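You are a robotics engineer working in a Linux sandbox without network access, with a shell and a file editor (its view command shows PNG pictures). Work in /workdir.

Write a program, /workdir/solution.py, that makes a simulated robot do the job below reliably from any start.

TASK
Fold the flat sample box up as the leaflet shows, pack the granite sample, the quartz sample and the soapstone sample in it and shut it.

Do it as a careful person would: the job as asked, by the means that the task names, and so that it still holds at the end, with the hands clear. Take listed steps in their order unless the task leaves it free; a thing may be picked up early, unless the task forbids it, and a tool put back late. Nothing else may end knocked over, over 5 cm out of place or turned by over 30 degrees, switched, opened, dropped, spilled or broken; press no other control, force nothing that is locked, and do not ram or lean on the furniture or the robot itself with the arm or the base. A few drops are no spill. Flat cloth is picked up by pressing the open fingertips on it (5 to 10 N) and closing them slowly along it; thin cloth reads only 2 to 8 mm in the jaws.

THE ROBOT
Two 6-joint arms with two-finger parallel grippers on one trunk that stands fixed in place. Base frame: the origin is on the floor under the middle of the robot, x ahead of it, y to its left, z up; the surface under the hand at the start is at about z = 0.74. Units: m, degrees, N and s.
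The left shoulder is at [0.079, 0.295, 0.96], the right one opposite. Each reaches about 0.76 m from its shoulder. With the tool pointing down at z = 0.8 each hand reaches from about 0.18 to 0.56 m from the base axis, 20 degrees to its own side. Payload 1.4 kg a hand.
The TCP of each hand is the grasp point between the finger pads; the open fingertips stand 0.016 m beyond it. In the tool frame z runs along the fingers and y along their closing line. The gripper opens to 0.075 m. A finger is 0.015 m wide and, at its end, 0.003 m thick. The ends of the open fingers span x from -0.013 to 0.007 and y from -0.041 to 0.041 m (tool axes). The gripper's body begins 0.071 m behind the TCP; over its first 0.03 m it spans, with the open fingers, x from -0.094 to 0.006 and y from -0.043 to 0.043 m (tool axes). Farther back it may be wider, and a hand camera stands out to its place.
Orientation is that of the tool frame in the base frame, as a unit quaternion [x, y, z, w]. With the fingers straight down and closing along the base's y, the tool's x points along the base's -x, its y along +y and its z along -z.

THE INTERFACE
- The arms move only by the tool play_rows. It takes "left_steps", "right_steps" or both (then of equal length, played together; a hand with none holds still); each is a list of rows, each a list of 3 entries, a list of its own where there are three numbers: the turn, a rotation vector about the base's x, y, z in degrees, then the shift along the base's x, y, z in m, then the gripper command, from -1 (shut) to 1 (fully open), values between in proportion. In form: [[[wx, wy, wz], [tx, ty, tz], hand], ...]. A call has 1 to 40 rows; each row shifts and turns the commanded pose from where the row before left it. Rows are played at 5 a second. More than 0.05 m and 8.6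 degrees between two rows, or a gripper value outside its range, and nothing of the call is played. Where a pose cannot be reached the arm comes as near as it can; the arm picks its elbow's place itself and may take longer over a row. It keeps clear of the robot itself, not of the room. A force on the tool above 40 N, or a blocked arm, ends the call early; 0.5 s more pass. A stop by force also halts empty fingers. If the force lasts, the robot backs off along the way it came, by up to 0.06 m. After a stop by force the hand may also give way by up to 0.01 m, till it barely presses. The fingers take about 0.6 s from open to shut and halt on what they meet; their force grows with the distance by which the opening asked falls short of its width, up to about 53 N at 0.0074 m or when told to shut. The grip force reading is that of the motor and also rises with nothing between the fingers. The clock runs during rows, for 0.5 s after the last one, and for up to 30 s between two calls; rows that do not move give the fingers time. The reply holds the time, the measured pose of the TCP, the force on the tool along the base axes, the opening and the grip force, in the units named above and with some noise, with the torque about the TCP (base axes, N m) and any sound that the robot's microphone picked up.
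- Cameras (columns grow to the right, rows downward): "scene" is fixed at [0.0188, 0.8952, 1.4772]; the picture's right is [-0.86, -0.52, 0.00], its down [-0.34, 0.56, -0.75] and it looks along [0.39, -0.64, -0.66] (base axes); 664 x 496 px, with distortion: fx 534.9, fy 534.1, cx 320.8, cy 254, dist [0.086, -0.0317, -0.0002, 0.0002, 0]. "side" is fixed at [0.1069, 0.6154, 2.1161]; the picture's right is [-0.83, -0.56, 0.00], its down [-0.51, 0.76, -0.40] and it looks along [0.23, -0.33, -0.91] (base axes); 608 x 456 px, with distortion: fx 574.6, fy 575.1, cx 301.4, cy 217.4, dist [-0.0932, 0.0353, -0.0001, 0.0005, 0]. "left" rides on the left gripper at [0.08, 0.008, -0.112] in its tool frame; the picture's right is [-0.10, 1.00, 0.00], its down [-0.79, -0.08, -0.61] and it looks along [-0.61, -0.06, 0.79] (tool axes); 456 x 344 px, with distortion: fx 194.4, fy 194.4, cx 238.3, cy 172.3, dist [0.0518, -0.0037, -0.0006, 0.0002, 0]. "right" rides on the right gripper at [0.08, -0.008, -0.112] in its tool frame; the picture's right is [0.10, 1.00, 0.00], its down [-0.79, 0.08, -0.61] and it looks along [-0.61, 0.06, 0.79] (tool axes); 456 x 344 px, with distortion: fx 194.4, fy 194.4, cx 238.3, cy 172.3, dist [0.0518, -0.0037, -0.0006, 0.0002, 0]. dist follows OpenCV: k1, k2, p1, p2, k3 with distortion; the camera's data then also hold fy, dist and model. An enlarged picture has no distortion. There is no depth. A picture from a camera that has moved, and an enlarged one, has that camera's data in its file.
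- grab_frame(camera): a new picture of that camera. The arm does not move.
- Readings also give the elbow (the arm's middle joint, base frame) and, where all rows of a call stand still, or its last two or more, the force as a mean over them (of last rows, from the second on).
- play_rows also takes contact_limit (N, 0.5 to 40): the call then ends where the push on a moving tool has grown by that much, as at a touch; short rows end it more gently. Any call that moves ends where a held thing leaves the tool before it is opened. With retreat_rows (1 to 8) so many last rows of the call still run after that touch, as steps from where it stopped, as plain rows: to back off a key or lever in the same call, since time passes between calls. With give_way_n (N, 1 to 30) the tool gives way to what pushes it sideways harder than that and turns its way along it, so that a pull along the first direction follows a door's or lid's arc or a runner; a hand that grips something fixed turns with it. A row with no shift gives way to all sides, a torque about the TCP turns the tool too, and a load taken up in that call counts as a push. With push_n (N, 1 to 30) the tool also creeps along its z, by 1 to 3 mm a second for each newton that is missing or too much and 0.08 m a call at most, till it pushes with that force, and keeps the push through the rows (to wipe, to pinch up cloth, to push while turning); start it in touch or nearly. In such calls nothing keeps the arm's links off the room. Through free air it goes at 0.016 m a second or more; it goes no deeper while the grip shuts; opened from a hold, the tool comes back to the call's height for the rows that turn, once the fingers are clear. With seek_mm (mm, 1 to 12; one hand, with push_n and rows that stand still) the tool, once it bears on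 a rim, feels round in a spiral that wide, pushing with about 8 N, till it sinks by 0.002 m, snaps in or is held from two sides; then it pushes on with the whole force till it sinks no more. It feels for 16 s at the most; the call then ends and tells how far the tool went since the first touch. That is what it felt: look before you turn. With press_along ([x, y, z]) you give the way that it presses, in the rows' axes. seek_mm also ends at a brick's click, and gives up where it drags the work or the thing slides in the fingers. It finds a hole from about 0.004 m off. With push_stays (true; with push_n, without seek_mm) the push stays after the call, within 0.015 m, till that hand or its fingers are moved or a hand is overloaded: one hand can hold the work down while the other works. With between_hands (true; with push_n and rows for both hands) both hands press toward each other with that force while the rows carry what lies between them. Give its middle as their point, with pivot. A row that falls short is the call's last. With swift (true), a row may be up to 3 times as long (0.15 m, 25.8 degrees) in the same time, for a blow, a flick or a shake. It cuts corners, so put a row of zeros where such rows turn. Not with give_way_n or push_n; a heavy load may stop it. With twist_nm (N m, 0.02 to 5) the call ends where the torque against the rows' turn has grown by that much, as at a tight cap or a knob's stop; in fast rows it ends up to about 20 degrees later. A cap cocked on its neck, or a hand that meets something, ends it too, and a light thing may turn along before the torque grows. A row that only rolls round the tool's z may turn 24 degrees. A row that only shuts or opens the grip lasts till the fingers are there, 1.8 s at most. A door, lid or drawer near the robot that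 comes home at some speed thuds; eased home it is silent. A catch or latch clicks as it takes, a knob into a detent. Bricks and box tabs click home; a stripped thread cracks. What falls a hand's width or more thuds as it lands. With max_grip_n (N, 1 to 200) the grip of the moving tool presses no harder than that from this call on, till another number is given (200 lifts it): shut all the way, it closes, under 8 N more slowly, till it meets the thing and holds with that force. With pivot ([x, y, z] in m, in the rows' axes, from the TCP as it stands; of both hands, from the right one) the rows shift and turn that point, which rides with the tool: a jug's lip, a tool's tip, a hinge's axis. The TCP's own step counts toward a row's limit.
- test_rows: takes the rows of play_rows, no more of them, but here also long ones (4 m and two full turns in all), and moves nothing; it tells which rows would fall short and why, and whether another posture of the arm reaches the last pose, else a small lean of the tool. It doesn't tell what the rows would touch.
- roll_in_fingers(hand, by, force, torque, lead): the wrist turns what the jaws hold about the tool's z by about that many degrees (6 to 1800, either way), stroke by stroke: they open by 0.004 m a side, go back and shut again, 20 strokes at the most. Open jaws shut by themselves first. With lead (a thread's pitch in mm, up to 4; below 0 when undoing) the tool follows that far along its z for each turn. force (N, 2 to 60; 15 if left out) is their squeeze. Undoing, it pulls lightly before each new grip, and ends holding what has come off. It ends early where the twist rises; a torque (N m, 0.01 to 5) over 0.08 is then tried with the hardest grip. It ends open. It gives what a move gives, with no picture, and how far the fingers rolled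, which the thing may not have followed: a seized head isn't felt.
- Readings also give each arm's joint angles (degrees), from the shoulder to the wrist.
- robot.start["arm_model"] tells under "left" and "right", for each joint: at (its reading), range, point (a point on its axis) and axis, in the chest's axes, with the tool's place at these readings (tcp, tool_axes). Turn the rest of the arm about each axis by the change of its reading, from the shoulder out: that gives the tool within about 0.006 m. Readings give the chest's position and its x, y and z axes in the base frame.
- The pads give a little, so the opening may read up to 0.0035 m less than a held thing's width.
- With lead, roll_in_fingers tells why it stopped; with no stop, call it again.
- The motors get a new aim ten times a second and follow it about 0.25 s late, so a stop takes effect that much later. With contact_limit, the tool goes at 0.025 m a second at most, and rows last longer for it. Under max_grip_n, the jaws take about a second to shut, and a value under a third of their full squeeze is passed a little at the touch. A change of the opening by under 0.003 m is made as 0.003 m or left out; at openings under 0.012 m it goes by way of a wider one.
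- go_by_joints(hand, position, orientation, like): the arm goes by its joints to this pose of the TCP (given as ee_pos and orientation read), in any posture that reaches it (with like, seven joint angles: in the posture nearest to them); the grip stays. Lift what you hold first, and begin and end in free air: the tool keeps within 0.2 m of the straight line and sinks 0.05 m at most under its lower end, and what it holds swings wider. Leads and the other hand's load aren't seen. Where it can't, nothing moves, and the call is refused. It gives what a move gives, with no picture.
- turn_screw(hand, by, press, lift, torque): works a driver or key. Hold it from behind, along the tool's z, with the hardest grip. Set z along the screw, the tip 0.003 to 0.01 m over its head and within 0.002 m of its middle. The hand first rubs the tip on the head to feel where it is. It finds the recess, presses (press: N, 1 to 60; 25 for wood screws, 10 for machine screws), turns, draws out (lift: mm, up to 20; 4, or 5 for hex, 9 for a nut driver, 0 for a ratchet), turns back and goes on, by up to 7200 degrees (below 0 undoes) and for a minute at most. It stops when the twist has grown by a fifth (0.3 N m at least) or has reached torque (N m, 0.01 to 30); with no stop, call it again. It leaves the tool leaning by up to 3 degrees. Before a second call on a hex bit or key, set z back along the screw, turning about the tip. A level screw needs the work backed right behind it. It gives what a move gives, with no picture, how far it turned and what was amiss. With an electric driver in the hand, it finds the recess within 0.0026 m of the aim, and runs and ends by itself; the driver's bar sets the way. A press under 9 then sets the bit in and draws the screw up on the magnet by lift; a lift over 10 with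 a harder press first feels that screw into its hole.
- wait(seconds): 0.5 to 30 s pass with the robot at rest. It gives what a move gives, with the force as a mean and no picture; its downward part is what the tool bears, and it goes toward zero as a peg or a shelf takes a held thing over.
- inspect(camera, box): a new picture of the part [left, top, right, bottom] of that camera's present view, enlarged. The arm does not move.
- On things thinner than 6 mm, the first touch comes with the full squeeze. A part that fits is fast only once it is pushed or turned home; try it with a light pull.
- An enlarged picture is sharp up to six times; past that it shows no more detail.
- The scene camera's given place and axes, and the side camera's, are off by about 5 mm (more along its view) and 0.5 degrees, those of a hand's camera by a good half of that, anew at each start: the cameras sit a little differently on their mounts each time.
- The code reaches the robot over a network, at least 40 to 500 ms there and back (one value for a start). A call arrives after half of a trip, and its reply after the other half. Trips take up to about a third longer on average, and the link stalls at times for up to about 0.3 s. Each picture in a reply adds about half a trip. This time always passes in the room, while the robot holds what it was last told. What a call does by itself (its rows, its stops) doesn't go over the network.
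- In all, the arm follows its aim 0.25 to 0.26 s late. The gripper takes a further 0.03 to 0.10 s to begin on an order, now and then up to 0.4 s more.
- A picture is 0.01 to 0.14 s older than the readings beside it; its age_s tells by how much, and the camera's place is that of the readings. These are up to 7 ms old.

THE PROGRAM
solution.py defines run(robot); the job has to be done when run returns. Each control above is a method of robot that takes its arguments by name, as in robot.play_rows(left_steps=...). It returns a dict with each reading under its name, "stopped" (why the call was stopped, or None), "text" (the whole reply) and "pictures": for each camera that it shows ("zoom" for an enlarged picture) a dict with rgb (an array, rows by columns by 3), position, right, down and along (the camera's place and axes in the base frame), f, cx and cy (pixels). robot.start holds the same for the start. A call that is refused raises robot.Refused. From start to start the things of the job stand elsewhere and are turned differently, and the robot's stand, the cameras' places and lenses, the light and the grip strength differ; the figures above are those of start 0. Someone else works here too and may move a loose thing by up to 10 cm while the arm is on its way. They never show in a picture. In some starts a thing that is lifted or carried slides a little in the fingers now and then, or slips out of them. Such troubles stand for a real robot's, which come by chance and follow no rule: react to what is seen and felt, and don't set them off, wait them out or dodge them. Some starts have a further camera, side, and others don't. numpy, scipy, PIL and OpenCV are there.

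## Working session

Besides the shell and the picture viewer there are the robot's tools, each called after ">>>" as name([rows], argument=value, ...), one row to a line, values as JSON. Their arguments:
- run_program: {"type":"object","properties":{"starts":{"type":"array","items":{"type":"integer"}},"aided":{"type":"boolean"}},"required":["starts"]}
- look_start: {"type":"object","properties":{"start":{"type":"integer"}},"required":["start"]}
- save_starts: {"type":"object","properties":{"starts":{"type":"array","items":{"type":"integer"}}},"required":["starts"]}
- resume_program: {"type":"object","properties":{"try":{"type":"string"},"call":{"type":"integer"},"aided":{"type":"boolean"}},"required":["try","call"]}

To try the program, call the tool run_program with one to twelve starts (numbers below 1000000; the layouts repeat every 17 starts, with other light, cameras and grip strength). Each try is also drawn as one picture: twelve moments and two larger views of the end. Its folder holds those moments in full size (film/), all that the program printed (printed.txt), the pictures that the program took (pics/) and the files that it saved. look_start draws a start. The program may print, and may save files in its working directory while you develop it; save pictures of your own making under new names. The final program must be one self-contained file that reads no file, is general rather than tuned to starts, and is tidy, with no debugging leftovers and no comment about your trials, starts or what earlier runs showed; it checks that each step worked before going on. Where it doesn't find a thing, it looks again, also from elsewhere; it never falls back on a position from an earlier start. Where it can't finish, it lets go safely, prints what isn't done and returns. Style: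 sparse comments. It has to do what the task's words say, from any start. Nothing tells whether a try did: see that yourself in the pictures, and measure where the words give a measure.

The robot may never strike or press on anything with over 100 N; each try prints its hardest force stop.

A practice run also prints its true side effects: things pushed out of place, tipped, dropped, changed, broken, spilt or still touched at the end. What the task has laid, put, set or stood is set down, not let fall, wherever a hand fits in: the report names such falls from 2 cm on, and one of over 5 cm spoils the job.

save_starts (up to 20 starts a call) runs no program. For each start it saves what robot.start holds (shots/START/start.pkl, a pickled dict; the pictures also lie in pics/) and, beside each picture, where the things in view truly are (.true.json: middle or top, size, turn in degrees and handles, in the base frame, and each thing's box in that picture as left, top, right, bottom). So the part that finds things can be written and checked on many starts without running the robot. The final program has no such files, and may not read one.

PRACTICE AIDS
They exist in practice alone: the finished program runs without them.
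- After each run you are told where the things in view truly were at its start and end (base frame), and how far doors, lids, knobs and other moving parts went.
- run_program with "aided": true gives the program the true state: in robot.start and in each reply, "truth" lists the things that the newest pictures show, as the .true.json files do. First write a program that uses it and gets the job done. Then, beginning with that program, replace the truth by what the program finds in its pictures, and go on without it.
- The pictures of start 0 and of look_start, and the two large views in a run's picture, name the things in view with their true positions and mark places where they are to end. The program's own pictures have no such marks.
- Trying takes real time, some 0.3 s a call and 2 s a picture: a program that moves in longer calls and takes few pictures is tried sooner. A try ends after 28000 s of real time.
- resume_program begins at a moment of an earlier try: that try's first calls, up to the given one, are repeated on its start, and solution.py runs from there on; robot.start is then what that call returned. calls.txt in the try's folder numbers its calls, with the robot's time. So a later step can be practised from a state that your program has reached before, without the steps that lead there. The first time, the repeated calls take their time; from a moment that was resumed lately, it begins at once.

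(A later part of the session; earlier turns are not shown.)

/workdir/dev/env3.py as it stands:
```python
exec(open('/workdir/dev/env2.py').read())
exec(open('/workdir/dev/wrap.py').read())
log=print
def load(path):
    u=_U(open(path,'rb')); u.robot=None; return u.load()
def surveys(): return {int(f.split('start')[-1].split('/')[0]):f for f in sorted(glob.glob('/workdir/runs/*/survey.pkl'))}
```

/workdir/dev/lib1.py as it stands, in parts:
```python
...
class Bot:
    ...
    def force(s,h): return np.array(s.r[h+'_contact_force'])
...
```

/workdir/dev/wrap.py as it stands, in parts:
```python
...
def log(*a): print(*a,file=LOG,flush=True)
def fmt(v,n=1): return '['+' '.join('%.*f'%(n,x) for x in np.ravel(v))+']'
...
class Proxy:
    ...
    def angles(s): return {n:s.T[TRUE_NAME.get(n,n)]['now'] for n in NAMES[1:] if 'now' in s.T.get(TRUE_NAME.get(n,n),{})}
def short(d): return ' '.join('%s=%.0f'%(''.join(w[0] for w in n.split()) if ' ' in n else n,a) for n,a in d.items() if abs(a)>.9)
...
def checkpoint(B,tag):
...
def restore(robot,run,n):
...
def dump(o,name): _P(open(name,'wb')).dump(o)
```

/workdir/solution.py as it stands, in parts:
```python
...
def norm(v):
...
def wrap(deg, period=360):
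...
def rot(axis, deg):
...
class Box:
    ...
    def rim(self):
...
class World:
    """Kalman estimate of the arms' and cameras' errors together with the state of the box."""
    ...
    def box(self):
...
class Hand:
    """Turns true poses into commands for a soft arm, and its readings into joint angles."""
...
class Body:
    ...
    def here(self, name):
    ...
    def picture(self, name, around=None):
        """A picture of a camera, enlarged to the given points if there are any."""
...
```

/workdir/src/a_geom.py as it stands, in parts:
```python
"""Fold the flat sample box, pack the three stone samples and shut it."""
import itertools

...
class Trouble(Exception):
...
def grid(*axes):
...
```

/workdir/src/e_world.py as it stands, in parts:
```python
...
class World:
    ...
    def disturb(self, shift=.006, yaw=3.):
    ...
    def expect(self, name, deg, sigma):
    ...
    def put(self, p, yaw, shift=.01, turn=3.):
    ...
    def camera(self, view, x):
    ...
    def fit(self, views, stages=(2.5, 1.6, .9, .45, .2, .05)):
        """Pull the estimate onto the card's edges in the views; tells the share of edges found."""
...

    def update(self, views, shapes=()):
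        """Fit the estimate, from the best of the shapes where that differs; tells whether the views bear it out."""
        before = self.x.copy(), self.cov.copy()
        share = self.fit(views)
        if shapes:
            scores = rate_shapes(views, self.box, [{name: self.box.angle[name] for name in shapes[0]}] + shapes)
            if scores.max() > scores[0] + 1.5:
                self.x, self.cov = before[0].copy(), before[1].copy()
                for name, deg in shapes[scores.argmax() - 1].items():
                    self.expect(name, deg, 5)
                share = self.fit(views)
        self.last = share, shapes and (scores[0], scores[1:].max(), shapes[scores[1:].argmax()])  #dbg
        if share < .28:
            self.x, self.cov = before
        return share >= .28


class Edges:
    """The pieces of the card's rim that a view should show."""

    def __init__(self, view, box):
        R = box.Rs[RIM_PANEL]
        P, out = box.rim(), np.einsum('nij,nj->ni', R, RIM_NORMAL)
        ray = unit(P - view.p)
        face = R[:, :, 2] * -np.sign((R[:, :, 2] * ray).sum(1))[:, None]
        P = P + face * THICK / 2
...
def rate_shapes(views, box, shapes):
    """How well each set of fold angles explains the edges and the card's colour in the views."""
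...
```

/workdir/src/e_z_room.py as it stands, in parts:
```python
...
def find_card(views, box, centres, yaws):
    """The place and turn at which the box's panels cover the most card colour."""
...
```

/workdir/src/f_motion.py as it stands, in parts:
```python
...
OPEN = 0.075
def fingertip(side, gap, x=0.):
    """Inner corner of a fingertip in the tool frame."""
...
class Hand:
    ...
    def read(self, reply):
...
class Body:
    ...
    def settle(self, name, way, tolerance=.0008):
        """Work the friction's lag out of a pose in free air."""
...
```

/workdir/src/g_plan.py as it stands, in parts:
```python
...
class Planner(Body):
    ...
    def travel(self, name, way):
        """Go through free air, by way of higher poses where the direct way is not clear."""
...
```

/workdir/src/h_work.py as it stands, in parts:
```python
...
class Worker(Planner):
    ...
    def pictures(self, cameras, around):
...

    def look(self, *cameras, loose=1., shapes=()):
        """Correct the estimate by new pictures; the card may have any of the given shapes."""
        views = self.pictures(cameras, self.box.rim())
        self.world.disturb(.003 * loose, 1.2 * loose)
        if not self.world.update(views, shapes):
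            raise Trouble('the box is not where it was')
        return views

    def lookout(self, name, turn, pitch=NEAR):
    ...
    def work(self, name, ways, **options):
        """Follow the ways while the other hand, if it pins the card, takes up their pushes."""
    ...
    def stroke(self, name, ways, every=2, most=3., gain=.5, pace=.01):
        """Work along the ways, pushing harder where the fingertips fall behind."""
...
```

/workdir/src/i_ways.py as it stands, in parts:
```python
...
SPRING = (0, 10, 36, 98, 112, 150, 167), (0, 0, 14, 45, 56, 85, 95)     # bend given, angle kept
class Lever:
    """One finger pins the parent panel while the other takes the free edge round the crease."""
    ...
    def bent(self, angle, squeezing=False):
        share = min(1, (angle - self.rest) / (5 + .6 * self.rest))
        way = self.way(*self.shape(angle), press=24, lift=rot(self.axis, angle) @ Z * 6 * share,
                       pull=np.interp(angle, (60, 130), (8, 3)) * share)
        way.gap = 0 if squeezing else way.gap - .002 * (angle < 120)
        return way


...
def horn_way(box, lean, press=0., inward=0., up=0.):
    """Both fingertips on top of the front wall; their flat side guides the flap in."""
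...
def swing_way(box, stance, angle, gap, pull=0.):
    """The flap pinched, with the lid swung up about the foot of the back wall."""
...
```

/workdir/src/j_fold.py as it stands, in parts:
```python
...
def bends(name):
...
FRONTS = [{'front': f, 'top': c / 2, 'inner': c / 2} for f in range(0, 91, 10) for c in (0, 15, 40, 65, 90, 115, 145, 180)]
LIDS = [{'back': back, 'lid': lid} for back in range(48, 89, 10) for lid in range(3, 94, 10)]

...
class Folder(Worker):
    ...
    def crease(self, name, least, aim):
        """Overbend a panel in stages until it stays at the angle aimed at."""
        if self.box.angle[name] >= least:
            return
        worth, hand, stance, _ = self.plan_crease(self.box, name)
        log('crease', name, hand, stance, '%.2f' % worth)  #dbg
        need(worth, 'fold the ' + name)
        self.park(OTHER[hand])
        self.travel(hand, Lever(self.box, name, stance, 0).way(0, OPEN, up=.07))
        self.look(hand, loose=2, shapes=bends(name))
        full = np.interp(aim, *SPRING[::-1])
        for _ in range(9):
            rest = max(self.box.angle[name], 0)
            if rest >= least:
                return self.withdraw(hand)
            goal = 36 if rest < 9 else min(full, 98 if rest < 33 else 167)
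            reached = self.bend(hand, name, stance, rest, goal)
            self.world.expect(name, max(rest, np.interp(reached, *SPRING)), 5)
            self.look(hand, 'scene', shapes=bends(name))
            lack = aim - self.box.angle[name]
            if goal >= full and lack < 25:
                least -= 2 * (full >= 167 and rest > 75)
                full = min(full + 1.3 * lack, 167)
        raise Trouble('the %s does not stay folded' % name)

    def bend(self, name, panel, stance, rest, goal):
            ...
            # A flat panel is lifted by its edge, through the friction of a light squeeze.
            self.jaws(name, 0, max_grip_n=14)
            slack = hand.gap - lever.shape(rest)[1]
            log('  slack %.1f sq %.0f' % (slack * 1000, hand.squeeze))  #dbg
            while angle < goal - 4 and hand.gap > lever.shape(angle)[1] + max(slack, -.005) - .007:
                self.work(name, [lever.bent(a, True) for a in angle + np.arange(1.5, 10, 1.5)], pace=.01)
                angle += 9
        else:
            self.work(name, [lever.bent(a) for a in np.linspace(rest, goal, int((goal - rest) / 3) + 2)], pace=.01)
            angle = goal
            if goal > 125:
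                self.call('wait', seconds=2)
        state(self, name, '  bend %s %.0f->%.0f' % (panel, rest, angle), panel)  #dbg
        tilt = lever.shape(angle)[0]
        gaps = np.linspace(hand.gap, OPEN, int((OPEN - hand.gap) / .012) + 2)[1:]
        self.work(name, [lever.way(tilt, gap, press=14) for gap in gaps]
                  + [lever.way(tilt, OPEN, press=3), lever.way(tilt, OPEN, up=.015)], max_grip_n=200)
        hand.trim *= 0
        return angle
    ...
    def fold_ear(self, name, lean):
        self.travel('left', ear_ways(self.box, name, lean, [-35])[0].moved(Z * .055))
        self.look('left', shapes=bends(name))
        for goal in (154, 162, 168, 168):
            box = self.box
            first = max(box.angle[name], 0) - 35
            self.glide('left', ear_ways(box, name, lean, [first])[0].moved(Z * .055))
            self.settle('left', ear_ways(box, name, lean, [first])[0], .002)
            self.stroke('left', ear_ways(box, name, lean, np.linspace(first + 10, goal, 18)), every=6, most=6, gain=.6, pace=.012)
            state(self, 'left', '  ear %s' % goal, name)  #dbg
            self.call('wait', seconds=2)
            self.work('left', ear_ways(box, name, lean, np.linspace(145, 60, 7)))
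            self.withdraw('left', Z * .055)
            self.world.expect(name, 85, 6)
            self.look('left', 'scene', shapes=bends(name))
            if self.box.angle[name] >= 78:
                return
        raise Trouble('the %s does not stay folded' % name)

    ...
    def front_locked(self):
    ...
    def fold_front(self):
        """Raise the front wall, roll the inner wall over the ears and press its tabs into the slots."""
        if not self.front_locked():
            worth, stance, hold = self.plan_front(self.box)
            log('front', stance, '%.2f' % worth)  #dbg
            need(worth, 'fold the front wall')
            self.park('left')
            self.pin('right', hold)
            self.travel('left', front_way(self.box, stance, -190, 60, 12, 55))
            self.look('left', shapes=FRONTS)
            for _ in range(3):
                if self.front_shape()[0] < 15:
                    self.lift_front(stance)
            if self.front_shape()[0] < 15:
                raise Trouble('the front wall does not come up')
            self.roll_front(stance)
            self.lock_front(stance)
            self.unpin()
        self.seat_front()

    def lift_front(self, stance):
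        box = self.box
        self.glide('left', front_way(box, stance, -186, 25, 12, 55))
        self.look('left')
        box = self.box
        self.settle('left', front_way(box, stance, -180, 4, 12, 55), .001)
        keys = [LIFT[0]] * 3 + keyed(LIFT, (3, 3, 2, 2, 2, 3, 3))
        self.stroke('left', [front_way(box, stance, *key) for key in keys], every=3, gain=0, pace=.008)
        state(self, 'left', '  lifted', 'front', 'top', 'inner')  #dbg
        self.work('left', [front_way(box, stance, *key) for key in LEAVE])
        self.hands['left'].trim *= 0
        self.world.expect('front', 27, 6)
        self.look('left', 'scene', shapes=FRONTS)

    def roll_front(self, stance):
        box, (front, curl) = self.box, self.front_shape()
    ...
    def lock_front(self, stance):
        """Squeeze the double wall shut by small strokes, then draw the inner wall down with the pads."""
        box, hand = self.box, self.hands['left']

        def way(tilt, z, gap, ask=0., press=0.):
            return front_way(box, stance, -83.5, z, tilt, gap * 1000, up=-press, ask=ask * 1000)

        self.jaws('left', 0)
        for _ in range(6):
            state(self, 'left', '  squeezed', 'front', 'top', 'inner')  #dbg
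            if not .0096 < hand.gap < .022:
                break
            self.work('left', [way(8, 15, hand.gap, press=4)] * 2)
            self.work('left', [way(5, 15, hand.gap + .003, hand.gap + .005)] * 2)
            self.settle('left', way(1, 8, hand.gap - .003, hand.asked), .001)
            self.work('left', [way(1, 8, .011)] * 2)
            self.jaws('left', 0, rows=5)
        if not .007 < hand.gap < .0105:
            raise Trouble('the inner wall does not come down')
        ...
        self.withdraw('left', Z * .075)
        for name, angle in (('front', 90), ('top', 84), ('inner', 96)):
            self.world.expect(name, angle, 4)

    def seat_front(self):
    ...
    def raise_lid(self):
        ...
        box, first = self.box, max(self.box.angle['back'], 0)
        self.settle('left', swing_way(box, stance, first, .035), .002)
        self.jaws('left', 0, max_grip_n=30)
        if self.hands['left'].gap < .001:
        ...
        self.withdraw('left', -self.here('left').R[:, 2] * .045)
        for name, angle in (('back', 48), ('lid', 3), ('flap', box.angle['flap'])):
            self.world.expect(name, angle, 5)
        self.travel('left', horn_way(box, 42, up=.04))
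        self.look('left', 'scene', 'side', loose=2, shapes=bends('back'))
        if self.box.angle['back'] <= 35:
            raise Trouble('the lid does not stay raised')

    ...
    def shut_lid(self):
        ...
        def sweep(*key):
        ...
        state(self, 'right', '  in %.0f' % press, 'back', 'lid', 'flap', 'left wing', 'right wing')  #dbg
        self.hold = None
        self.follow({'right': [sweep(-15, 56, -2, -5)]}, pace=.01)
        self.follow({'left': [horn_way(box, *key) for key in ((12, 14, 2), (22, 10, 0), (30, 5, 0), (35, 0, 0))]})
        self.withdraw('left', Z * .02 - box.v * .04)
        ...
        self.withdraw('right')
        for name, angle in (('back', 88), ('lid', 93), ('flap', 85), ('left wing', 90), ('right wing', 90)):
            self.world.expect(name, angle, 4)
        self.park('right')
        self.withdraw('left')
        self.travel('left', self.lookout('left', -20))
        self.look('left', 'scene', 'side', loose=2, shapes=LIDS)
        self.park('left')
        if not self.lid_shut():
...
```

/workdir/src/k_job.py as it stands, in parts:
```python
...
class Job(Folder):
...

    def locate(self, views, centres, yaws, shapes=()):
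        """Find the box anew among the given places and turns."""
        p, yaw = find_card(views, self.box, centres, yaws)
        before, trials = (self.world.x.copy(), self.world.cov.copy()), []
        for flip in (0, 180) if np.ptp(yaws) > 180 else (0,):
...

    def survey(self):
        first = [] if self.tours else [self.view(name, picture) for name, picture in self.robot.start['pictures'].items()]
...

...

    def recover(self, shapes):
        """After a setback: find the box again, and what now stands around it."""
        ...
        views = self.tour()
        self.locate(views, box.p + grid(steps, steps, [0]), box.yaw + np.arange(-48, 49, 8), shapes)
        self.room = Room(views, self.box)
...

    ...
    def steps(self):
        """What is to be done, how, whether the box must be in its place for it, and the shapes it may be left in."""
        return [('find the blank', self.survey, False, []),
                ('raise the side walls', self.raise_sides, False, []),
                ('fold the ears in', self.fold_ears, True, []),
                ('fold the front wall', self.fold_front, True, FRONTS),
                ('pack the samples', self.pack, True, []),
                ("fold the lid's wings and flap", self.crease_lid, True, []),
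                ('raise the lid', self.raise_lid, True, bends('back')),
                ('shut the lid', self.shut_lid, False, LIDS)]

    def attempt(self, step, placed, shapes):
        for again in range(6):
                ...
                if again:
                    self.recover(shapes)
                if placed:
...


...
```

```bash
cd /workdir; cat > dev/har.py <<'EOF'
TRACE=set(); SAVE=False; FILM=set()
def truebox(B): return B.robot.T.get('flat sample box')
def trace(B,h,i,miss,extra):
    if sys._getframe(2).f_code.co_name in TRACE:
        H=B.hands[h]; R=B.box.R; a=B.robot.angles()
        log('    ~',i,'miss',fmt(miss@R*1000),'gap %.1f sq %.0f'%(H.gap*1000,H.squeeze),'x',fmt(extra@R),short({n:a[n] for n in a if n in('front','top','inner','back','lid','flap')}))
def state(B,h,tag,*names):
    r=B.robot; H=B.hands[h]; box=B.box; a=r.angles()
    if any(w in tag for w in FILM): B.picture('scene',box.rim())
    log(tag,'#%d'%r.n,'tip',fmt((B.here(h).tip-box.p)@box.R*1000,0),'gap %.1f sq %.0f'%(H.gap*1000,H.squeeze),'F',fmt(H.force@box.R,0),' '.join('%.0f'%a[n] for n in names if n in a))
def log_stone(B,n,s):
    t=B.robot.T.get(n+' sample')
    if s is None or t is None: return log('  stone',n,s and '%.2f'%s.score,t and t['centre'])
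    log('  stone',n,'%.2f'%s.score,'err',fmt((s.p-t['centre'])[:2]@rot(Z,s.yaw)[:2,:2]*1000,0),'%.0f'%wrap(s.yaw-t['yaw'],180),'true',fmt((np.array(t['centre'])-B.box.p)@B.box.R*1000,0),t.get('tilt'))
def log_stones(B,found):
    for n in TINTS: log_stone(B,n,B.stones.get(n))
def on_trouble(B,t):
    log('   at #%d'%B.robot.n,short(B.robot.angles()))
    if STRICT: raise SystemExit
STRICT=False
_update=World.update
def update(W,views,shapes=()):
    r=CUR.robot; before=(W.x.copy(),W.cov.copy()); ok=_update(W,views,shapes); t=truebox(CUR); box=W.box; a=r.angles(); share,sc=W.last
    if SAVE and (shapes or not ok): dump((W.arms,before,[slim(v) for v in views],shapes,a,t),'look_%d.pkl'%r.n)
    off={n:box.angle[n]-a[n] for n in a if abs(box.angle[n]-a[n])>4.5}
    err=t and np.r_[(box.p-t['centre'])[:2]*1000,wrap(box.yaw-t['yaw'])]
    if shapes or off or not ok or share<.42 or (t and norm(err)>7):
        log('  look #%d'%r.n,''.join(v.name[:2] for v in views),'%.2f'%share,fmt(err,0) if t else '',' '.join('%.0f/%.0f'%(box.angle[n],a.get(n,-99)) for n in (shapes[0] if shapes else ())),('sc %.0f %.0f %s'%(sc[0],sc[1],fmt(list(sc[2].values()),0)) if shapes else ''),('OFF '+short(off)) if off else '')
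    return ok
def slim(v):
    import copy; v=copy.copy(v); v.light=v.warmth=None; return v
World.update=update
_hinit=Hand.__init__
def drive(robot,resume=None,first=0,last=99,prep=None):
    global CUR
    t0=time.time(); robot=Proxy(robot)
    CUR=B=restore(robot,*resume) if resume else Job(robot)
    if prep: prep(B)
    try:
        for i,(what,*step) in list(enumerate(B.steps()))[first:last+1]:
            B.attempt(*step); checkpoint(B,'%d %s (%.0fs)'%(i,what,time.time()-t0))
        print('DONE')
    except Trouble as t: log('GAVE UP',t); print('GAVE UP',t)
    except SystemExit: print('STRICT')
    except Exception: log(traceback.format_exc()); print('CRASH')
    t=truebox(B); log('end',short(robot.angles()))
EOF
cat > mk.sh <<'EOF'
#!/bin/bash
cd /workdir; (for f in src/*.py; do cat $f; echo; echo; done; cat dev/wrap.py dev/har.py -) > solution.py; python3 -m py_compile solution.py
EOF
cat > lg <<'EOF'
#!/bin/bash
# lg [run prefix glob] [width]
for d in $(ls -d /workdir/runs/${1:-$(ls /workdir/runs | tail -1 | cut -c1-3)}*); do echo "#### $(basename $d)"; sed 's/np.float64//g; s/; the commanded pose is now the measured one//; s/ (the readings are from after the stop)//; s/ {.stopped in row.*//' $d/log.txt | grep -v "play_rows   {'stops so far" | cut -c1-${2:-170}; done
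EOF
./mk.sh <<'EOF'
SAVE=True; STRICT=True; TRACE={'roll_front'}
def run(robot): drive(robot)
EOF
```

```text
(no output)
```

>>> run_program(starts=[0], aided=true)

```text
start 0: the program ran to its end; ended at 171 s after 97 calls; force stops 0; side effects: none; picture: runs/059_start0/film.png
truly, at the start (base frame, m): flat sample box middle [0.327, 0.181, 0.741], turned -100.0 degrees; granite sample middle [0.325, -0.084, 0.764], turned -21.0 degrees; flat sample box inside top [0.329, 0.181, 0.743], turned -100.0 degrees; quartz sample middle [0.396, -0.114, 0.764], turned -26.0 degrees; soapstone sample middle [0.468, -0.145, 0.764], turned -22.0 degrees; stone sample board middle [0.396, -0.114, 0.747], turned -23.0 degrees; flat sample box left side middle [0.348, 0.298, 0.741], turned to 0.0 degrees (shut 90.0, open 0.0); flat sample box back wall middle [0.429, 0.163, 0.741], turned to -0.0 degrees (shut 90.0, open 0.0); flat sample box front wall middle [0.225, 0.2, 0.741], turned to -0.0 degrees (shut 90.0, open 0.0); flat sample box left back ear middle [0.449, 0.28, 0.741], turned to 0.0 degrees (shut 90.0, open 0.0); flat sample box left front ear middle [0.244, 0.316, 0.741], turned to -0.0 degrees (shut 90.0, open 0.0); flat sample box wall top middle [0.201, 0.204, 0.741], turned to -0.0 degrees (shut 90.0, open 0.0); flat sample box right side middle [0.306, 0.065, 0.741], turned to 0.0 degrees (shut 90.0, open 0.0); flat sample box inner wall middle [0.177, 0.208, 0.741], turned to -0.0 degrees (shut 90.0, open 0.0); flat sample box right back ear middle [0.407, 0.047, 0.741], turned to 0.0 degrees (shut 90.0, open 0.0); flat sample box right front ear middle [0.203, 0.084, 0.741], turned to -0.0 degrees (shut 90.0, open 0.0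)
truly, at the end (base frame, m): flat sample box middle [0.312, 0.104, 0.742], turned -101.0 degrees; granite sample middle [0.322, -0.107, 0.764], turned -14.0 degrees; flat sample box inside top [0.314, 0.104, 0.743], turned -101.0 degrees; quartz sample middle [0.397, -0.131, 0.764], turned -19.0 degrees; soapstone sample middle [0.472, -0.153, 0.764], turned -14.0 degrees; flat sample box left side middle [0.333, 0.217, 0.754], turned to 35.3 degrees (shut 90.0, open 0.0); flat sample box left back ear middle [0.434, 0.198, 0.754], turned to 0.0 degrees (shut 90.0, open 0.0); flat sample box left front ear middle [0.229, 0.236, 0.754], turned to 0.0 degrees (shut 90.0, open 0.0); flat sample box front wall middle [0.21, 0.123, 0.742], turned to 0.5 degrees (shut 90.0, open 0.0); flat sample box back wall middle [0.413, 0.085, 0.742], turned to 0.1 degrees (shut 90.0, open 0.0); flat sample box wall top middle [0.186, 0.128, 0.742], turned to -0.0 degrees (shut 90.0, open 0.0); flat sample box inner wall middle [0.162, 0.132, 0.742], turned to -0.0 degrees (shut 90.0, open 0.0); flat sample box left lid wing middle [0.532, 0.173, 0.742], turned to 0.0 degrees (shut 90.0, open 0.0); flat sample box right side middle [0.29, -0.012, 0.742], turned to 0.2 degrees (shut 90.0, open 0.0); flat sample box lid middle [0.51, 0.067, 0.742], turned to -0.1 degrees (shut 90.0, open 0.0); flat sample box right back ear middle [0.391, -0.03, 0.742], turned to 0.2 degrees (shut 90.0, open 0.0)
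truly, parts that move: flat sample box left side turns from 90 (shut) to 0 (open) degrees: 0 at the start, 0 to 59.1 on the way, 35.3 at the end; flat sample box back wall turns from 90 (shut) to 0 (open) degrees: -0 at the start, -0 to 0.2 on the way, 0.1 at the end; flat sample box front wall turns from 90 (shut) to 0 (open) degrees: -0 at the start, -0 to 0.5 on the way, 0.5 at the end; flat sample box left back ear turns from 90 (shut) to 0 (open) degrees: 0 at the start, 0 to 0 on the way, 0 at the end; flat sample box left front ear turns from 90 (shut) to 0 (open) degrees: -0 at the start, -0 to -0 on the way, 0 at the end; flat sample box wall top turns from 90 (shut) to 0 (open) degrees: -0 at the start, -0 to -0 on the way, -0 at the end; flat sample box right side turns from 90 (shut) to 0 (open) degrees: 0 at the start, 0 to 0.2 on the way, 0.2 at the end; flat sample box inner wall turns from 90 (shut) to 0 (open) degrees: -0 at the start, -0 to -0 on the way, -0 at the end
STRICT
```

```bash
cd /workdir; ./lg
```

```text
#### 059_start0
  look #21 scrilesirileleleleleleririscsi 0.14 [143 -23 -176]   
locate ['0.62', '0.14']
  stone granite 0.70 err [1 6] -0 true [260 47 24] 0
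  stone quartz 0.74 err [-1 -2] 1 true [277 122 24] 0
  stone soapstone 0.64 err [-0 -1] -0 true [294 199 24] 0
== checkpoint 0 find the blank (37s) call 21 t 23.1 | 
crease left left (0, 0, 1) 1.00
  look #23 le 0.85 [1 0 -0] 7/0 sc 39 44 [12] OFF left=7
  look #25 le 0.94 [3 -0 -1]   OFF left=7
  slack -2.1 sq 11
  bend left 7->34 #32 tip [-106 9 13] gap 64.2 sq 14 F [-8 1 23] 27
  look #35 lesc 0.76 [-1 -0 -1] 8/9 sc 78 79 [4] 
  slack -1.9 sq 14
  bend left 8->35 #43 tip [-105 3 13] gap 63.2 sq 12 F [-7 -2 25] 36
  look #46 lesc 0.79 [-1 -1 0] 12/13 sc 73 73 [12] 
  bend left 12->98 #54 tip [-97 7 17] gap 38.5 sq 5 F [-8 3 24] 46
  look #57 lesc 0.61 [-1 1 -0] 29/30 sc 73 72 [32] 
  bend left 29->98 #64 tip [-95 7 18] gap 42.4 sq 9 F [-8 -1 23] 52
  look #67 lesc 0.59 [-2 2 -1] 31/32 sc 75 73 [32] 
  bend left 31->98 #73 tip [-96 7 18] gap 42.6 sq 9 F [-8 -0 23] 51
  look #76 lesc 0.61 [-1 1 -0] 31/32 sc 74 71 [32] 
  bend left 31->98 #82 tip [-95 5 19] gap 42.4 sq 8 F [-7 -0 24] 59
  look #85 lesc 0.62 [-1 2 -1] 35/35 sc 73 73 [32] 
  bend left 35->147 #92 tip [-96 5 27] gap 24.2 sq 26 F [-7 2 30] 57
  look #95 lesc 0.36 [1 15 0] 71/35 sc 36 36 [72] OFF left=35
  look #97 le 0.22 [1 15 0]   OFF left=35
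TROUBLE the box is not where it was
   at #97 left=35
end left=35
```

```bash
cd /workdir; cat > /tmp/t4.py <<'EOF'
exec(open('/workdir/dev/off.py').read())
import sys
def fat(v):
    soft=cv2.GaussianBlur(v.rgb.astype(np.float32),(0,0),.6); v.light=np.log(soft.mean(2)+25); v.warmth=(soft[...,0]-soft[...,2])/(soft.sum(2)+120); return v
def looks(pat):
    for f in sorted(glob.glob('/workdir/runs/%s*/look_*.pkl'%pat),key=lambda f:(f.split('/')[3],int(f.split('_')[-1][:-4]))):
        arms,(x,cov),views,shapes,a,t=load(f); W=World.__new__(World); W.arms,W.x,W.cov=arms,x,cov
        yield f.split('/')[3][:3]+':'+f.split('_')[-1][:-4],W,[fat(v) for v in views],shapes,a,t
EOF
cp /tmp/t4.py dev/looks.py; cat > /tmp/t4.py <<'EOF'
exec(open('/workdir/dev/looks.py').read())
for tag,W,V,shapes,a,t in looks('059'):
    if not shapes or len(V)>3: continue
    n=list(shapes[0])[0]; W.fit(V); s=rate_shapes(V,W.box,shapes); print(tag,'true %.0f'%a[n],' '.join('%.0f'%(x-s.max()) for x in s))
EOF
OMP_NUM_THREADS=1 python3 /tmp/t4.py; python3 dev/sheet.py last 'film/*' '::2' 520
```

```text
059:23 true 0 -4 -0 -1 0 -2 -3 -3 -4 -26 -29 -31 -33 -34 -35 -37 -38 -39 -41 -42 -44 -47 -49 -53 -53 -53 -53 -53 -54 -54
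059:35 true 9 -15 0 -2 -4 -23 -28 -28 -29 -37 -38 -42 -57 -65 -68 -69 -74 -78 -78 -79 -81 -81 -81 -83 -84 -85 -87 -87 -87 -87
059:46 true 13 -27 -22 -0 -0 0 -21 -24 -24 -32 -33 -39 -50 -60 -63 -64 -67 -72 -73 -73 -74 -76 -76 -78 -79 -80 -82 -82 -82 -82
059:57 true 30 -45 -41 -39 -36 -34 -31 -22 -5 0 -17 -24 -28 -35 -50 -61 -63 -69 -70 -71 -71 -73 -72 -74 -77 -77 -78 -82 -82 -82
059:67 true 32 -53 -45 -41 -39 -34 -32 -28 -3 0 -11 -25 -26 -34 -46 -53 -61 -66 -67 -67 -68 -70 -68 -68 -71 -74 -76 -83 -85 -85
059:76 true 32 -52 -44 -40 -35 -32 -31 -27 -3 0 -8 -26 -29 -35 -49 -53 -61 -64 -66 -67 -69 -69 -69 -70 -73 -75 -75 -81 -83 -82
059:85 true 35 -47 -39 -36 -34 -33 -31 -28 -25 0 -3 -20 -29 -31 -43 -55 -59 -65 -66 -66 -66 -69 -68 -69 -71 -72 -75 -82 -84 -83
059:95 true 35 -57 -58 -56 -56 -52 -52 -50 -47 -46 -44 -39 -22 -14 -34 -27 -26 -16 -1 0 -11 -20 -22 -21 -23 -24 -26 -26 -26 -27
/workdir/runs/059_start0 6
```

View /tmp/a.png

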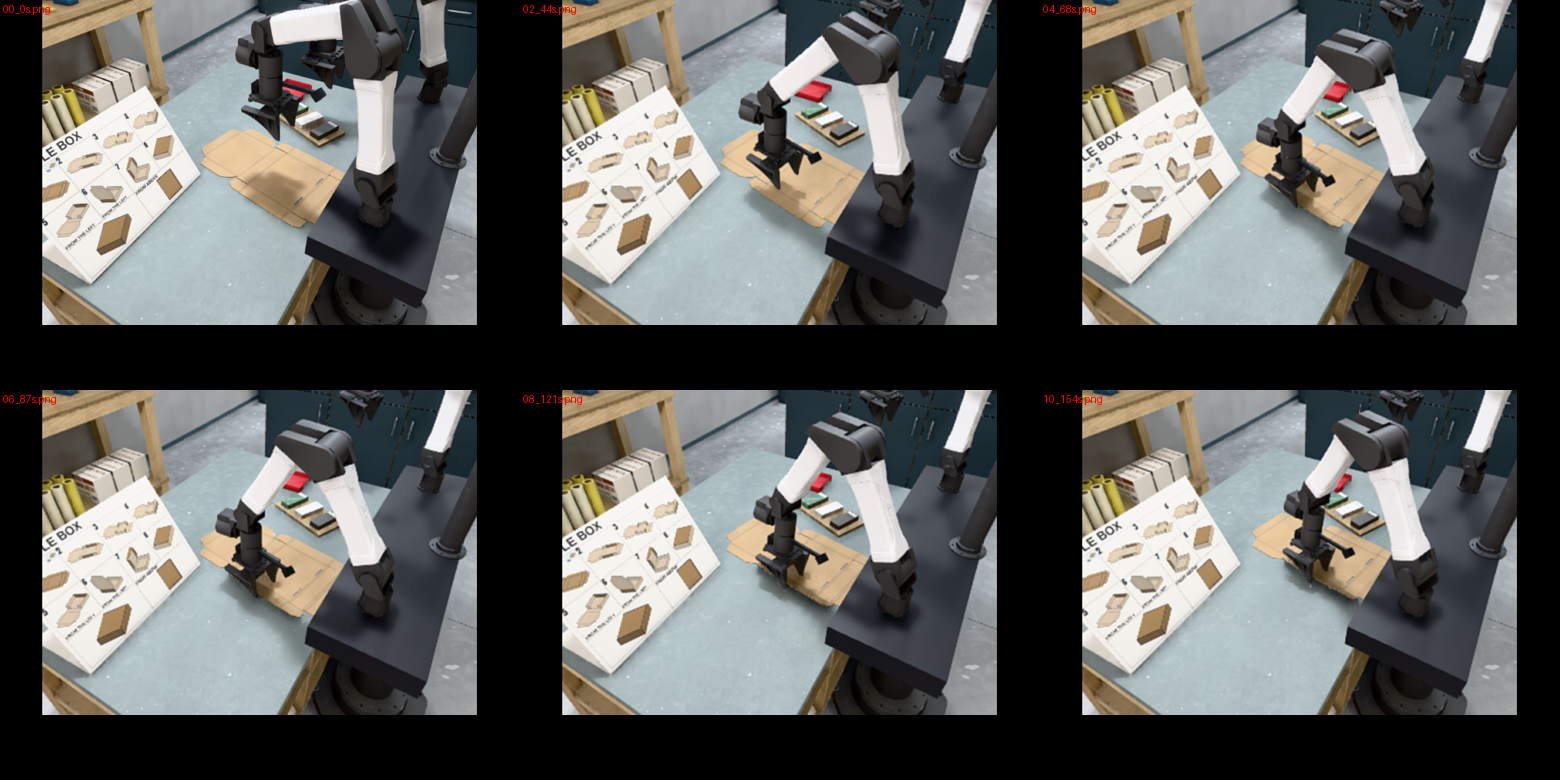

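```bash
cd /workdir; python3 - <<'E'
p='/workdir/src/e_world.py'; s=open(p).read()
a=s.index('    def update(self'); b=s.index('class Edges')
s=s[:a]+'''    def trial(self, views, shapes, pose=None):
        """What a fit would give, begun from a pose and from the best of the shapes: share, state and covariance."""
        trials, shape = [], {}
        for _ in range(2):
            other = copy.copy(self)
            other.x, other.cov = self.x.copy(), self.cov.copy()
            if pose:
                other.put(*pose)
            for name, deg in shape.items():
                other.expect(name, deg, 5)
            trials.append((other.fit(views), other.x, other.cov))
            if shape or not shapes:
                break
            scores = rate_shapes(views, other.box, [{name: other.box.angle[name] for name in shapes[0]}] + shapes)
            self.scores = scores[0], scores[1:].max(), shapes[scores[1:].argmax()]  #dbg
            if scores.max() < scores[0] + 7:
                break
            shape = shapes[scores.argmax() - 1]
        for view in views:
            view.p, view.R = self.camera(view, self.x)
        return trials[-1]

    def near(self, views, p, yaw):
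        steps = np.arange(-.03, .031, .005)
        return find_card(views, self.box, p + grid(steps, steps, [0]), yaw + np.arange(-9, 10, 3))

    def accept(self, views, trial):
        """Take a fit over if the views bear it out."""
        self.share = trial[0]  #dbg
        if trial[0] > .3:
            self.x, self.cov = trial[1:]
            for view in views:
                view.p, view.R = self.camera(view, self.x)
        return trial[0] > .3

    def update(self, views, shapes=()):
        best = self.trial(views, shapes)
        if best[0] < .47:
            other = self.trial(views, shapes, self.near(views, self.box.p, self.box.yaw))
            best = other if other[0] > best[0] + .07 else best
        return self.accept(views, best)


'''+s[b:]
open(p,'w').write(s)
p='/workdir/src/a_geom.py'; s=open(p).read()
s=s.replace('import itertools','import copy\nimport itertools'); open(p,'w').write(s)
p='/workdir/src/k_job.py'; s=open(p).read()
a=s.index("        before, trials = (self.world.x.copy()"); b=s.index('    def survey')
s=s[:a]+'''        poses = [(p, yaw)] + [(p + .135 * rot(Z, yaw) @ Y, yaw + 180)] * (len(yaws) > 30)
        trials = [self.world.trial(views, self.shapes, self.world.near(views, *pose)) for pose in poses]
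        log('locate', ['%.2f' % t[0] for t in trials])  #dbg
        if not (self.world.accept(views, max(trials, key=lambda trial: trial[0])) and self.world.update(views)):
            raise Trouble('the box is not to be found')

'''+s[b:]
s=s.replace('def locate(self, views, centres, yaws, shapes=()):','def locate(self, views, centres, yaws):').replace('def recover(self, shapes):','def recover(self):').replace('np.arange(-48, 49, 8), shapes)','np.arange(-48, 49, 8))').replace('self.recover(shapes)','self.recover()').replace('def attempt(self, step, placed, shapes):','def attempt(self, step, placed):')
s=s.replace(", False, [])",", False)").replace(", True, [])",", True)").replace("True, FRONTS)","True)").replace("True, bends('back'))","True)").replace("False, LIDS)","False)")
s=s.replace('''"""What is to be done, how, whether the box must be in its place for it, and the shapes it may be left in."""''','''"""What is to be done, how, and whether the box must be in its place for it."""''')
open(p,'w').write(s)
p='/workdir/src/h_work.py'; s=open(p).read()
s=s.replace('''        self.hold = None

    @property''','''        self.hold = None        # the hand that pins the card, and its pose
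        self.shapes = ()        # the shapes that the fold in hand may have been left in

    @property''')
s=s.replace('''    def look(self, *cameras, loose=1., shapes=()):
        """Correct the estimate by new pictures; the card may have any of the given shapes."""''','''    def look(self, *cameras, loose=1.):
        """Correct the estimate by new pictures."""''')
s=s.replace('''        if not self.world.update(views, shapes):
            raise Trouble('the box is not where it was')
        return views
''','''        if not self.world.update(views):
            raise Trouble('the box is not where it was')

    def check(self, cameras, expected):
        """See how the fold in hand has turned out."""
        for name, angle in expected.items():
            self.world.expect(name, angle, 5)
        views = self.pictures(cameras, self.box.rim())
        self.world.disturb(.005, 2)
        if not self.world.update(views, self.shapes):
            raise Trouble('the box is not where it was')
''')
open(p,'w').write(s)
p='/workdir/src/j_fold.py'; s=open(p).read()
def rep(a,b):
    global s
    assert a in s,a
    s=s.replace(a,b)
rep("self.look(hand, loose=2, shapes=bends(name))\n","self.look(hand, loose=2)\n        self.shapes = bends(name)\n")
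rep('''            self.world.expect(name, max(rest, np.interp(reached, *SPRING)), 5)
            self.look(hand, 'scene', shapes=bends(name))
''','''            self.check((hand, 'scene'), {name: max(rest, np.interp(reached, *SPRING))})
''')
rep("        self.look('left', shapes=bends(name))\n","        self.look('left')\n        self.shapes = bends(name)\n")
rep('''            self.world.expect(name, 85, 6)
            self.look('left', 'scene', shapes=bends(name))
''','''            self.check(('left', 'scene'), {name: 86})
''')
rep("            self.look('left', shapes=FRONTS)\n","            self.look('left')\n            self.shapes = FRONTS\n")
rep('''        self.world.expect('front', 27, 6)
        self.look('left', 'scene', shapes=FRONTS)
''','''        self.check(('left', 'scene'), {'front': 27, 'top': 1, 'inner': 1})
''')
rep('''        for name, angle in (('front', 90), ('top', 84), ('inner', 96)):
            self.world.expect(name, angle, 4)
''','''        self.check(('left', 'scene'), LOCKED)
''')
rep('''        self.look('left', 'scene', shapes=FRONTS)
        if self.front_locked():
            box''','''        self.look('left')
        if self.front_locked():
            box''')
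rep("            self.look('left', 'scene', shapes=FRONTS)\n","            self.check(('left', 'scene'), LOCKED)\n")
rep("LIDS = [","LOCKED = {'front': 90, 'top': 86, 'inner': 94}\nLIDS = [")
rep('''        self.settle('left', swing_way(box, stance, first, .035), .002)
''','''        self.shapes = bends('back')
        self.settle('left', swing_way(box, stance, first, .035), .002)
''')
rep('''        for name, angle in (('back', 48), ('lid', 3), ('flap', box.angle['flap'])):
            self.world.expect(name, angle, 5)
        self.travel('left', horn_way(box, 42, up=.04))
        self.look('left', 'scene', 'side', loose=2, shapes=bends('back'))
''','''        self.world.expect('back', 48, 5)
        self.travel('left', horn_way(box, 42, up=.04))
        self.check(('left', 'scene', 'side'), {'back': 48, 'lid': 3, 'flap': box.angle['flap']})
''')
rep('''        box = self.box
        self.stroke('right', [sweep(*key)''','''        box, self.shapes = self.box, LIDS
        self.stroke('right', [sweep(*key)''')
rep('''        for name, angle in (('back', 88), ('lid', 93), ('flap', 85), ('left wing', 90), ('right wing', 90)):
            self.world.expect(name, angle, 4)
''','''        for name, angle in SHUT.items():
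            self.world.expect(name, angle, 4)
''')
rep("        self.look('left', 'scene', 'side', loose=2, shapes=LIDS)\n","        self.check(('left', 'scene', 'side'), SHUT)\n")
rep("LIDS = [","SHUT = {'back': 88, 'lid': 93, 'flap': 85, 'left wing': 90, 'right wing': 90}\nLIDS = [")
rep("int((goal - rest) / 3) + 2)], pace=.01)\n","int((goal - rest) / 3) + 2)],\n                      pace=.01, max_grip_n=14)\n")
open(p,'w').write(s)
p='/workdir/src/i_ways.py'; s=open(p).read()
rep("way.gap - .002 * (angle < 120)","way.gap - np.interp(angle, (70, 110), (.006, 0))")
open(p,'w').write(s)
p='/workdir/dev/har.py'; s=open(p).read()
rep("share,sc=W.last","share=W.share; sc=getattr(W,'scores',None)")
open(p,'w').write(s)
E
./mk.sh <<'EOF'
SAVE=True; STRICT=True; TRACE={'roll_front'}
def run(robot): drive(robot,('059',21),1)
EOF
```

```text
(no output)
```

>>> resume_program(try="059_start0", call=21, aided=true)

```text
start 0: the program ran to its end; ended at 219 s after 98 calls; force stops 1, the hardest at 40 N; side effects: sample box is still touched; sample board is still touched; picture: runs/060_start0/film.png
truly, at the start (base frame, m): flat sample box middle [0.327, 0.181, 0.741], turned -100.0 degrees; granite sample middle [0.325, -0.084, 0.764], turned -21.0 degrees; flat sample box inside top [0.329, 0.181, 0.743], turned -100.0 degrees; quartz sample middle [0.396, -0.114, 0.764], turned -26.0 degrees; soapstone sample middle [0.468, -0.145, 0.764], turned -22.0 degrees; stone sample board middle [0.396, -0.114, 0.747], turned -23.0 degrees; flat sample box left side middle [0.348, 0.298, 0.741], turned to 0.0 degrees (shut 90.0, open 0.0); flat sample box back wall middle [0.429, 0.163, 0.741], turned to -0.0 degrees (shut 90.0, open 0.0);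 flat sample box front wall middle [0.225, 0.2, 0.741], turned to -0.0 degrees (shut 90.0, open 0.0); flat sample box left back ear middle [0.449, 0.28, 0.741], turned to 0.0 degrees (shut 90.0, open 0.0); flat sample box left front ear middle [0.244, 0.316, 0.741], turned to -0.0 degrees (shut 90.0, open 0.0); flat sample box wall top middle [0.201, 0.204, 0.741], turned to -0.0 degrees (shut 90.0, open 0.0); flat sample box right side middle [0.306, 0.065, 0.741], turned to 0.0 degrees (shut 90.0, open 0.0); flat sample box inner wall middle [0.177, 0.208, 0.741], turned to -0.0 degrees (shut 90.0, open 0.0); flat sample box right back ear middle [0.407, 0.047, 0.741], turned to 0.0 degrees (shut 90.0, open 0.0); flat sample box right front ear middle [0.203, 0.084, 0.741], turned to -0.0 degrees (shut 90.0, open 0.0)
truly, at the end (base frame, m): flat sample box middle [0.319, 0.126, 0.742], turned -99.0 degrees; granite sample middle [0.324, -0.087, 0.764], turned -20.0 degrees; flat sample box inside top [0.321, 0.126, 0.743], turned -99.0 degrees; quartz sample middle [0.396, -0.116, 0.764], turned -25.0 degrees; soapstone sample middle [0.468, -0.146, 0.764], turned -21.0 degrees; flat sample box right side middle [0.301, 0.01, 0.742], turned to 0.1 degrees (shut 90.0, open 0.0); flat sample box right front ear middle [0.197, 0.026, 0.742], turned to 0.1 degrees (shut 90.0, open 0.0); flat sample box right back ear middle [0.402, -0.006, 0.742], turned to 0.2 degrees (shut 90.0, open 0.0); flat sample box front wall middle [0.217, 0.143, 0.742], turned to 0.1 degrees (shut 90.0, open 0.0); flat sample box back wall middle [0.421, 0.11, 0.742], turned to 0.0 degrees (shut 90.0, open 0.0); flat sample box wall top middle [0.193, 0.147, 0.742], turned to -0.0 degrees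 (shut 90.0, open 0.0); stone sample board middle [0.396, -0.117, 0.747], turned -22.0 degrees; flat sample box inner wall middle [0.169, 0.15, 0.742], turned to -0.0 degrees (shut 90.0, open 0.0); flat sample box left side middle [0.336, 0.228, 0.762], turned to 72.0 degrees (shut 90.0, open 0.0); flat sample box right lid wing middle [0.504, -0.013, 0.742], turned to 0.0 degrees (shut 90.0, open 0.0); flat sample box left front ear middle [0.232, 0.245, 0.762], turned to 0.0 degrees (shut 90.0, open 0.0)
truly, parts that move: flat sample box left side turns from 90 (shut) to 0 (open) degrees: 0 at the start, 0 to 129 on the way, 72 at the end; flat sample box back wall turns from 90 (shut) to 0 (open) degrees: -0 at the start, -0 to 0.1 on the way, 0 at the end; flat sample box front wall turns from 90 (shut) to 0 (open) degrees: -0 at the start, -0 to 0.1 on the way, 0.1 at the end; flat sample box left back ear turns from 90 (shut) to 0 (open) degrees: 0 at the start, 0 to 0 on the way, 0 at the end; flat sample box left front ear turns from 90 (shut) to 0 (open) degrees: -0 at the start, -0 to -0 on the way, 0 at the end; flat sample box wall top turns from 90 (shut) to 0 (open) degrees: -0 at the start, -0 to -0 on the way, -0 at the end; flat sample box right side turns from 90 (shut) to 0 (open) degrees: 0 at the start, 0 to 0.2 on the way, 0.1 at the end; flat sample box inner wall turns from 90 (shut) to 0 (open) degrees: -0 at the start, -0 to -0 on the way, -0 at the end
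STRICT
```

```bash
cd /workdir; ./lg
```

```text
#### 060_start0
crease left left (0, 0, 1) 1.00
  slack -0.2 sq 11
  bend left 0->36 #33 tip [-101 5 16] gap 64.7 sq 12 F [-8 -2 24] 37
  look #36 lesc 0.75 [-2 -0 -1] 13/14 sc 79 80 [16] 
  bend left 13->98 #43 tip [-98 4 18] gap 43.7 sq 9 F [-10 -1 24] 56
  look #46 lesc 0.64 [-1 -0 -0] 29/31 sc 77 76 [32] 
  bend left 29->98 #52 tip [-95 7 18] gap 46.0 sq 9 F [-8 -2 26] 70
  look #55 lesc 0.64 [-2 -1 -0] 34/37 sc 78 79 [32] 
  bend left 34->147 #62 tip [-93 6 17] gap 37.2 sq 15 F [-10 -2 25] 57
  look #65 lesc 0.55 [-2 1 -1] 37/38 sc 65 66 [36] 
  bend left 37->147 #74 tip [-93 3 17] gap 37.7 sq 8 F [-9 -1 25] 59
  look #77 lesc 0.55 [-1 3 -1] 40/39 sc 70 70 [40] 
  bend left 40->147 #86 tip [-95 3 21] gap 47.1 sq 8 F [-9 1 25] 74
  look #89 lesc 0.59 [-2 3 -1] 43/42 sc 87 87 [40] 
  bend left 43->147 #96 tip [-94 4 20] gap 46.3 sq 9 F [-8 0 26] 77
  look #99 lesc 0.65 [-1 1 -1] 43/44 sc 70 81 [44] 
  bend left 43->147 #106 tip [-77 5 12] gap 20.5 sq 0 F [-6 2 25] 129
  look #109 lesc 0.62 [-2 1 -0] 78/72 sc 52 59 [76] OFF left=6
crease right left (0, 0, -1) 1.00
  look #112 le 0.44 [-1 1 -0]   OFF left=6
  look #114 le 0.57 [-1 -0 -0]   OFF left=6
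   #119 play_rows STOP stopped in row 8 (left hand): the force on the tool passed its limit at 40 N {}
TROUBLE the left hand met too much resistance
   at #119 left=72
end left=72
```

```bash
cd /workdir; ./mk.sh <<'EOF'
def run(robot):
    global CUR
    robot=Proxy(robot); CUR=B=restore(robot,'059',21); h='left'; n='left'; st=(0,0,1); H=B.hands[h]
    B.travel(h,Lever(B.box,n,st,0).way(0,OPEN,up=.07)); B.look(h,loose=2); B.shapes=bends(n); B.bend(h,n,st,0,36); B.check((h,'scene'),{n:14}); checkpoint(B,'one')
    rest=B.box.angle[n]; V=Lever(B.box,n,st,rest); B.settle(h,V.way(V.tilt,OPEN,up=.004),.0015); B.work(h,[V.way(V.tilt,OPEN,press=3),V.way(V.tilt,OPEN,press=22)],pace=.01); box=B.box
    for i,a in enumerate(np.arange(rest,100,6)):
        B.work(h,[V.bent(a),V.bent(a+3)],pace=.01,max_grip_n=14); w=B.here(h); t=truebox(B)
        log('%.0f'%(a+3),'true %.0f'%robot.angles()[n],'gap %.1f/%.1f/%.1f sq %.0f'%(H.gap*1000,V.shape(a+3)[1]*1000,H.asked*1000,H.squeeze),'tilt %.1f/%.1f'%(np.degrees(np.arcsin(w.R[:,1]@Z)),V.shape(a+3)[0]),*[fmt((w.p+w.R@fingertip(s,H.gap)-box.p)@box.R*1000) for s in(1,-1)],'box',fmt((np.array(t['centre'])-box.p)@box.R*1000),t['tilt'],'F',fmt(H.force@box.R,0))
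        if i%3==2: B.picture(h)
EOF
```

```text
(no output)
```

>>> resume_program(try="059_start0", call=21, aided=true)

```text
start 0: the program ran to its end; ended at 80 s after 39 calls; force stops 0; side effects: sample box is still touched; sample box left side is still touched; picture: runs/061_start0/film.png
truly, at the start (base frame, m): flat sample box middle [0.327, 0.181, 0.741], turned -100.0 degrees; granite sample middle [0.325, -0.084, 0.764], turned -21.0 degrees; flat sample box inside top [0.329, 0.181, 0.743], turned -100.0 degrees; quartz sample middle [0.396, -0.114, 0.764], turned -26.0 degrees; soapstone sample middle [0.468, -0.145, 0.764], turned -22.0 degrees; stone sample board middle [0.396, -0.114, 0.747], turned -23.0 degrees; flat sample box left side middle [0.348, 0.298, 0.741], turned to 0.0 degrees (shut 90.0, open 0.0); flat sample box back wall middle [0.429, 0.163, 0.741], turned to -0.0 degrees (shut 90.0, open 0.0); flat sample box front wall middle [0.225, 0.2, 0.741], turned to -0.0 degrees (shut 90.0, open 0.0); flat sample box left back ear middle [0.449, 0.28, 0.741], turned to 0.0 degrees (shut 90.0, open 0.0); flat sample box left front ear middle [0.244, 0.316, 0.741], turned to -0.0 degrees (shut 90.0, open 0.0); flat sample box wall top middle [0.201, 0.204, 0.741], turned to -0.0 degrees (shut 90.0, open 0.0); flat sample box right side middle [0.306, 0.065, 0.741], turned to 0.0 degrees (shut 90.0, open 0.0); flat sample box inner wall middle [0.177, 0.208, 0.741], turned to -0.0 degrees (shut 90.0, open 0.0); flat sample box right back ear middle [0.407, 0.047, 0.741], turned to 0.0 degrees (shut 90.0, open 0.0); flat sample box right front ear middle [0.203, 0.084, 0.741], turned to -0.0 degrees (shut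 90.0, open 0.0)
truly, at the end (base frame, m): flat sample box middle [0.325, 0.176, 0.741], turned -100.0 degrees; granite sample middle [0.325, -0.084, 0.764], turned -21.0 degrees; flat sample box inside top [0.327, 0.176, 0.743], turned -100.0 degrees; quartz sample middle [0.396, -0.114, 0.764], turned -26.0 degrees; soapstone sample middle [0.468, -0.145, 0.764], turned -22.0 degrees; flat sample box left side middle [0.345, 0.282, 0.76], turned to 57.8 degrees (shut 90.0, open 0.0); flat sample box left back ear middle [0.446, 0.263, 0.76], turned to 0.0 degrees (shut 90.0, open 0.0); flat sample box left front ear middle [0.241, 0.301, 0.76], turned to 0.0 degrees (shut 90.0, open 0.0); flat sample box back wall middle [0.427, 0.157, 0.742], turned to 0.1 degrees (shut 90.0, open 0.0); flat sample box front wall middle [0.224, 0.195, 0.742], turned to 0.1 degrees (shut 90.0, open 0.0); flat sample box wall top middle [0.199, 0.199, 0.742], turned to -0.0 degrees (shut 90.0, open 0.0); flat sample box inner wall middle [0.175, 0.203, 0.742], turned to -0.0 degrees (shut 90.0, open 0.0); flat sample box left lid wing middle [0.546, 0.246, 0.742], turned to 0.0 degrees (shut 90.0, open 0.0); flat sample box right side middle [0.304, 0.06, 0.742], turned to 0.0 degrees (shut 90.0, open 0.0); flat sample box lid middle [0.523, 0.14, 0.742], turned to -0.1 degrees (shut 90.0, open 0.0); flat sample box right back ear middle [0.405, 0.041, 0.742], turned to 0.0 degrees (shut 90.0, open 0.0)
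truly, parts that move: flat sample box left side turns from 90 (shut) to 0 (open) degrees: 0 at the start, 0 to 64.6 on the way, 57.8 at the end; flat sample box back wall turns from 90 (shut) to 0 (open) degrees: -0 at the start, -0 to 0.1 on the way, 0.1 at the end; flat sample box front wall turns from 90 (shut) to 0 (open) degrees: -0 at the start, -0 to 0.1 on the way, 0.1 at the end; flat sample box left back ear turns from 90 (shut) to 0 (open) degrees: 0 at the start, 0 to 0 on the way, 0 at the end; flat sample box left front ear turns from 90 (shut) to 0 (open) degrees: -0 at the start, -0 to -0 on the way, 0 at the end; flat sample box wall top turns from 90 (shut) to 0 (open) degrees: -0 at the start, -0 to -0 on the way, -0 at the end; flat sample box right side turns from 90 (shut) to 0 (open) degrees: 0 at the start, 0 to 0 on the way, 0 at the end; flat sample box inner wall turns from 90 (shut) to 0 (open) degrees: -0 at the start, -0 to -0 on the way, -0 at the end
```

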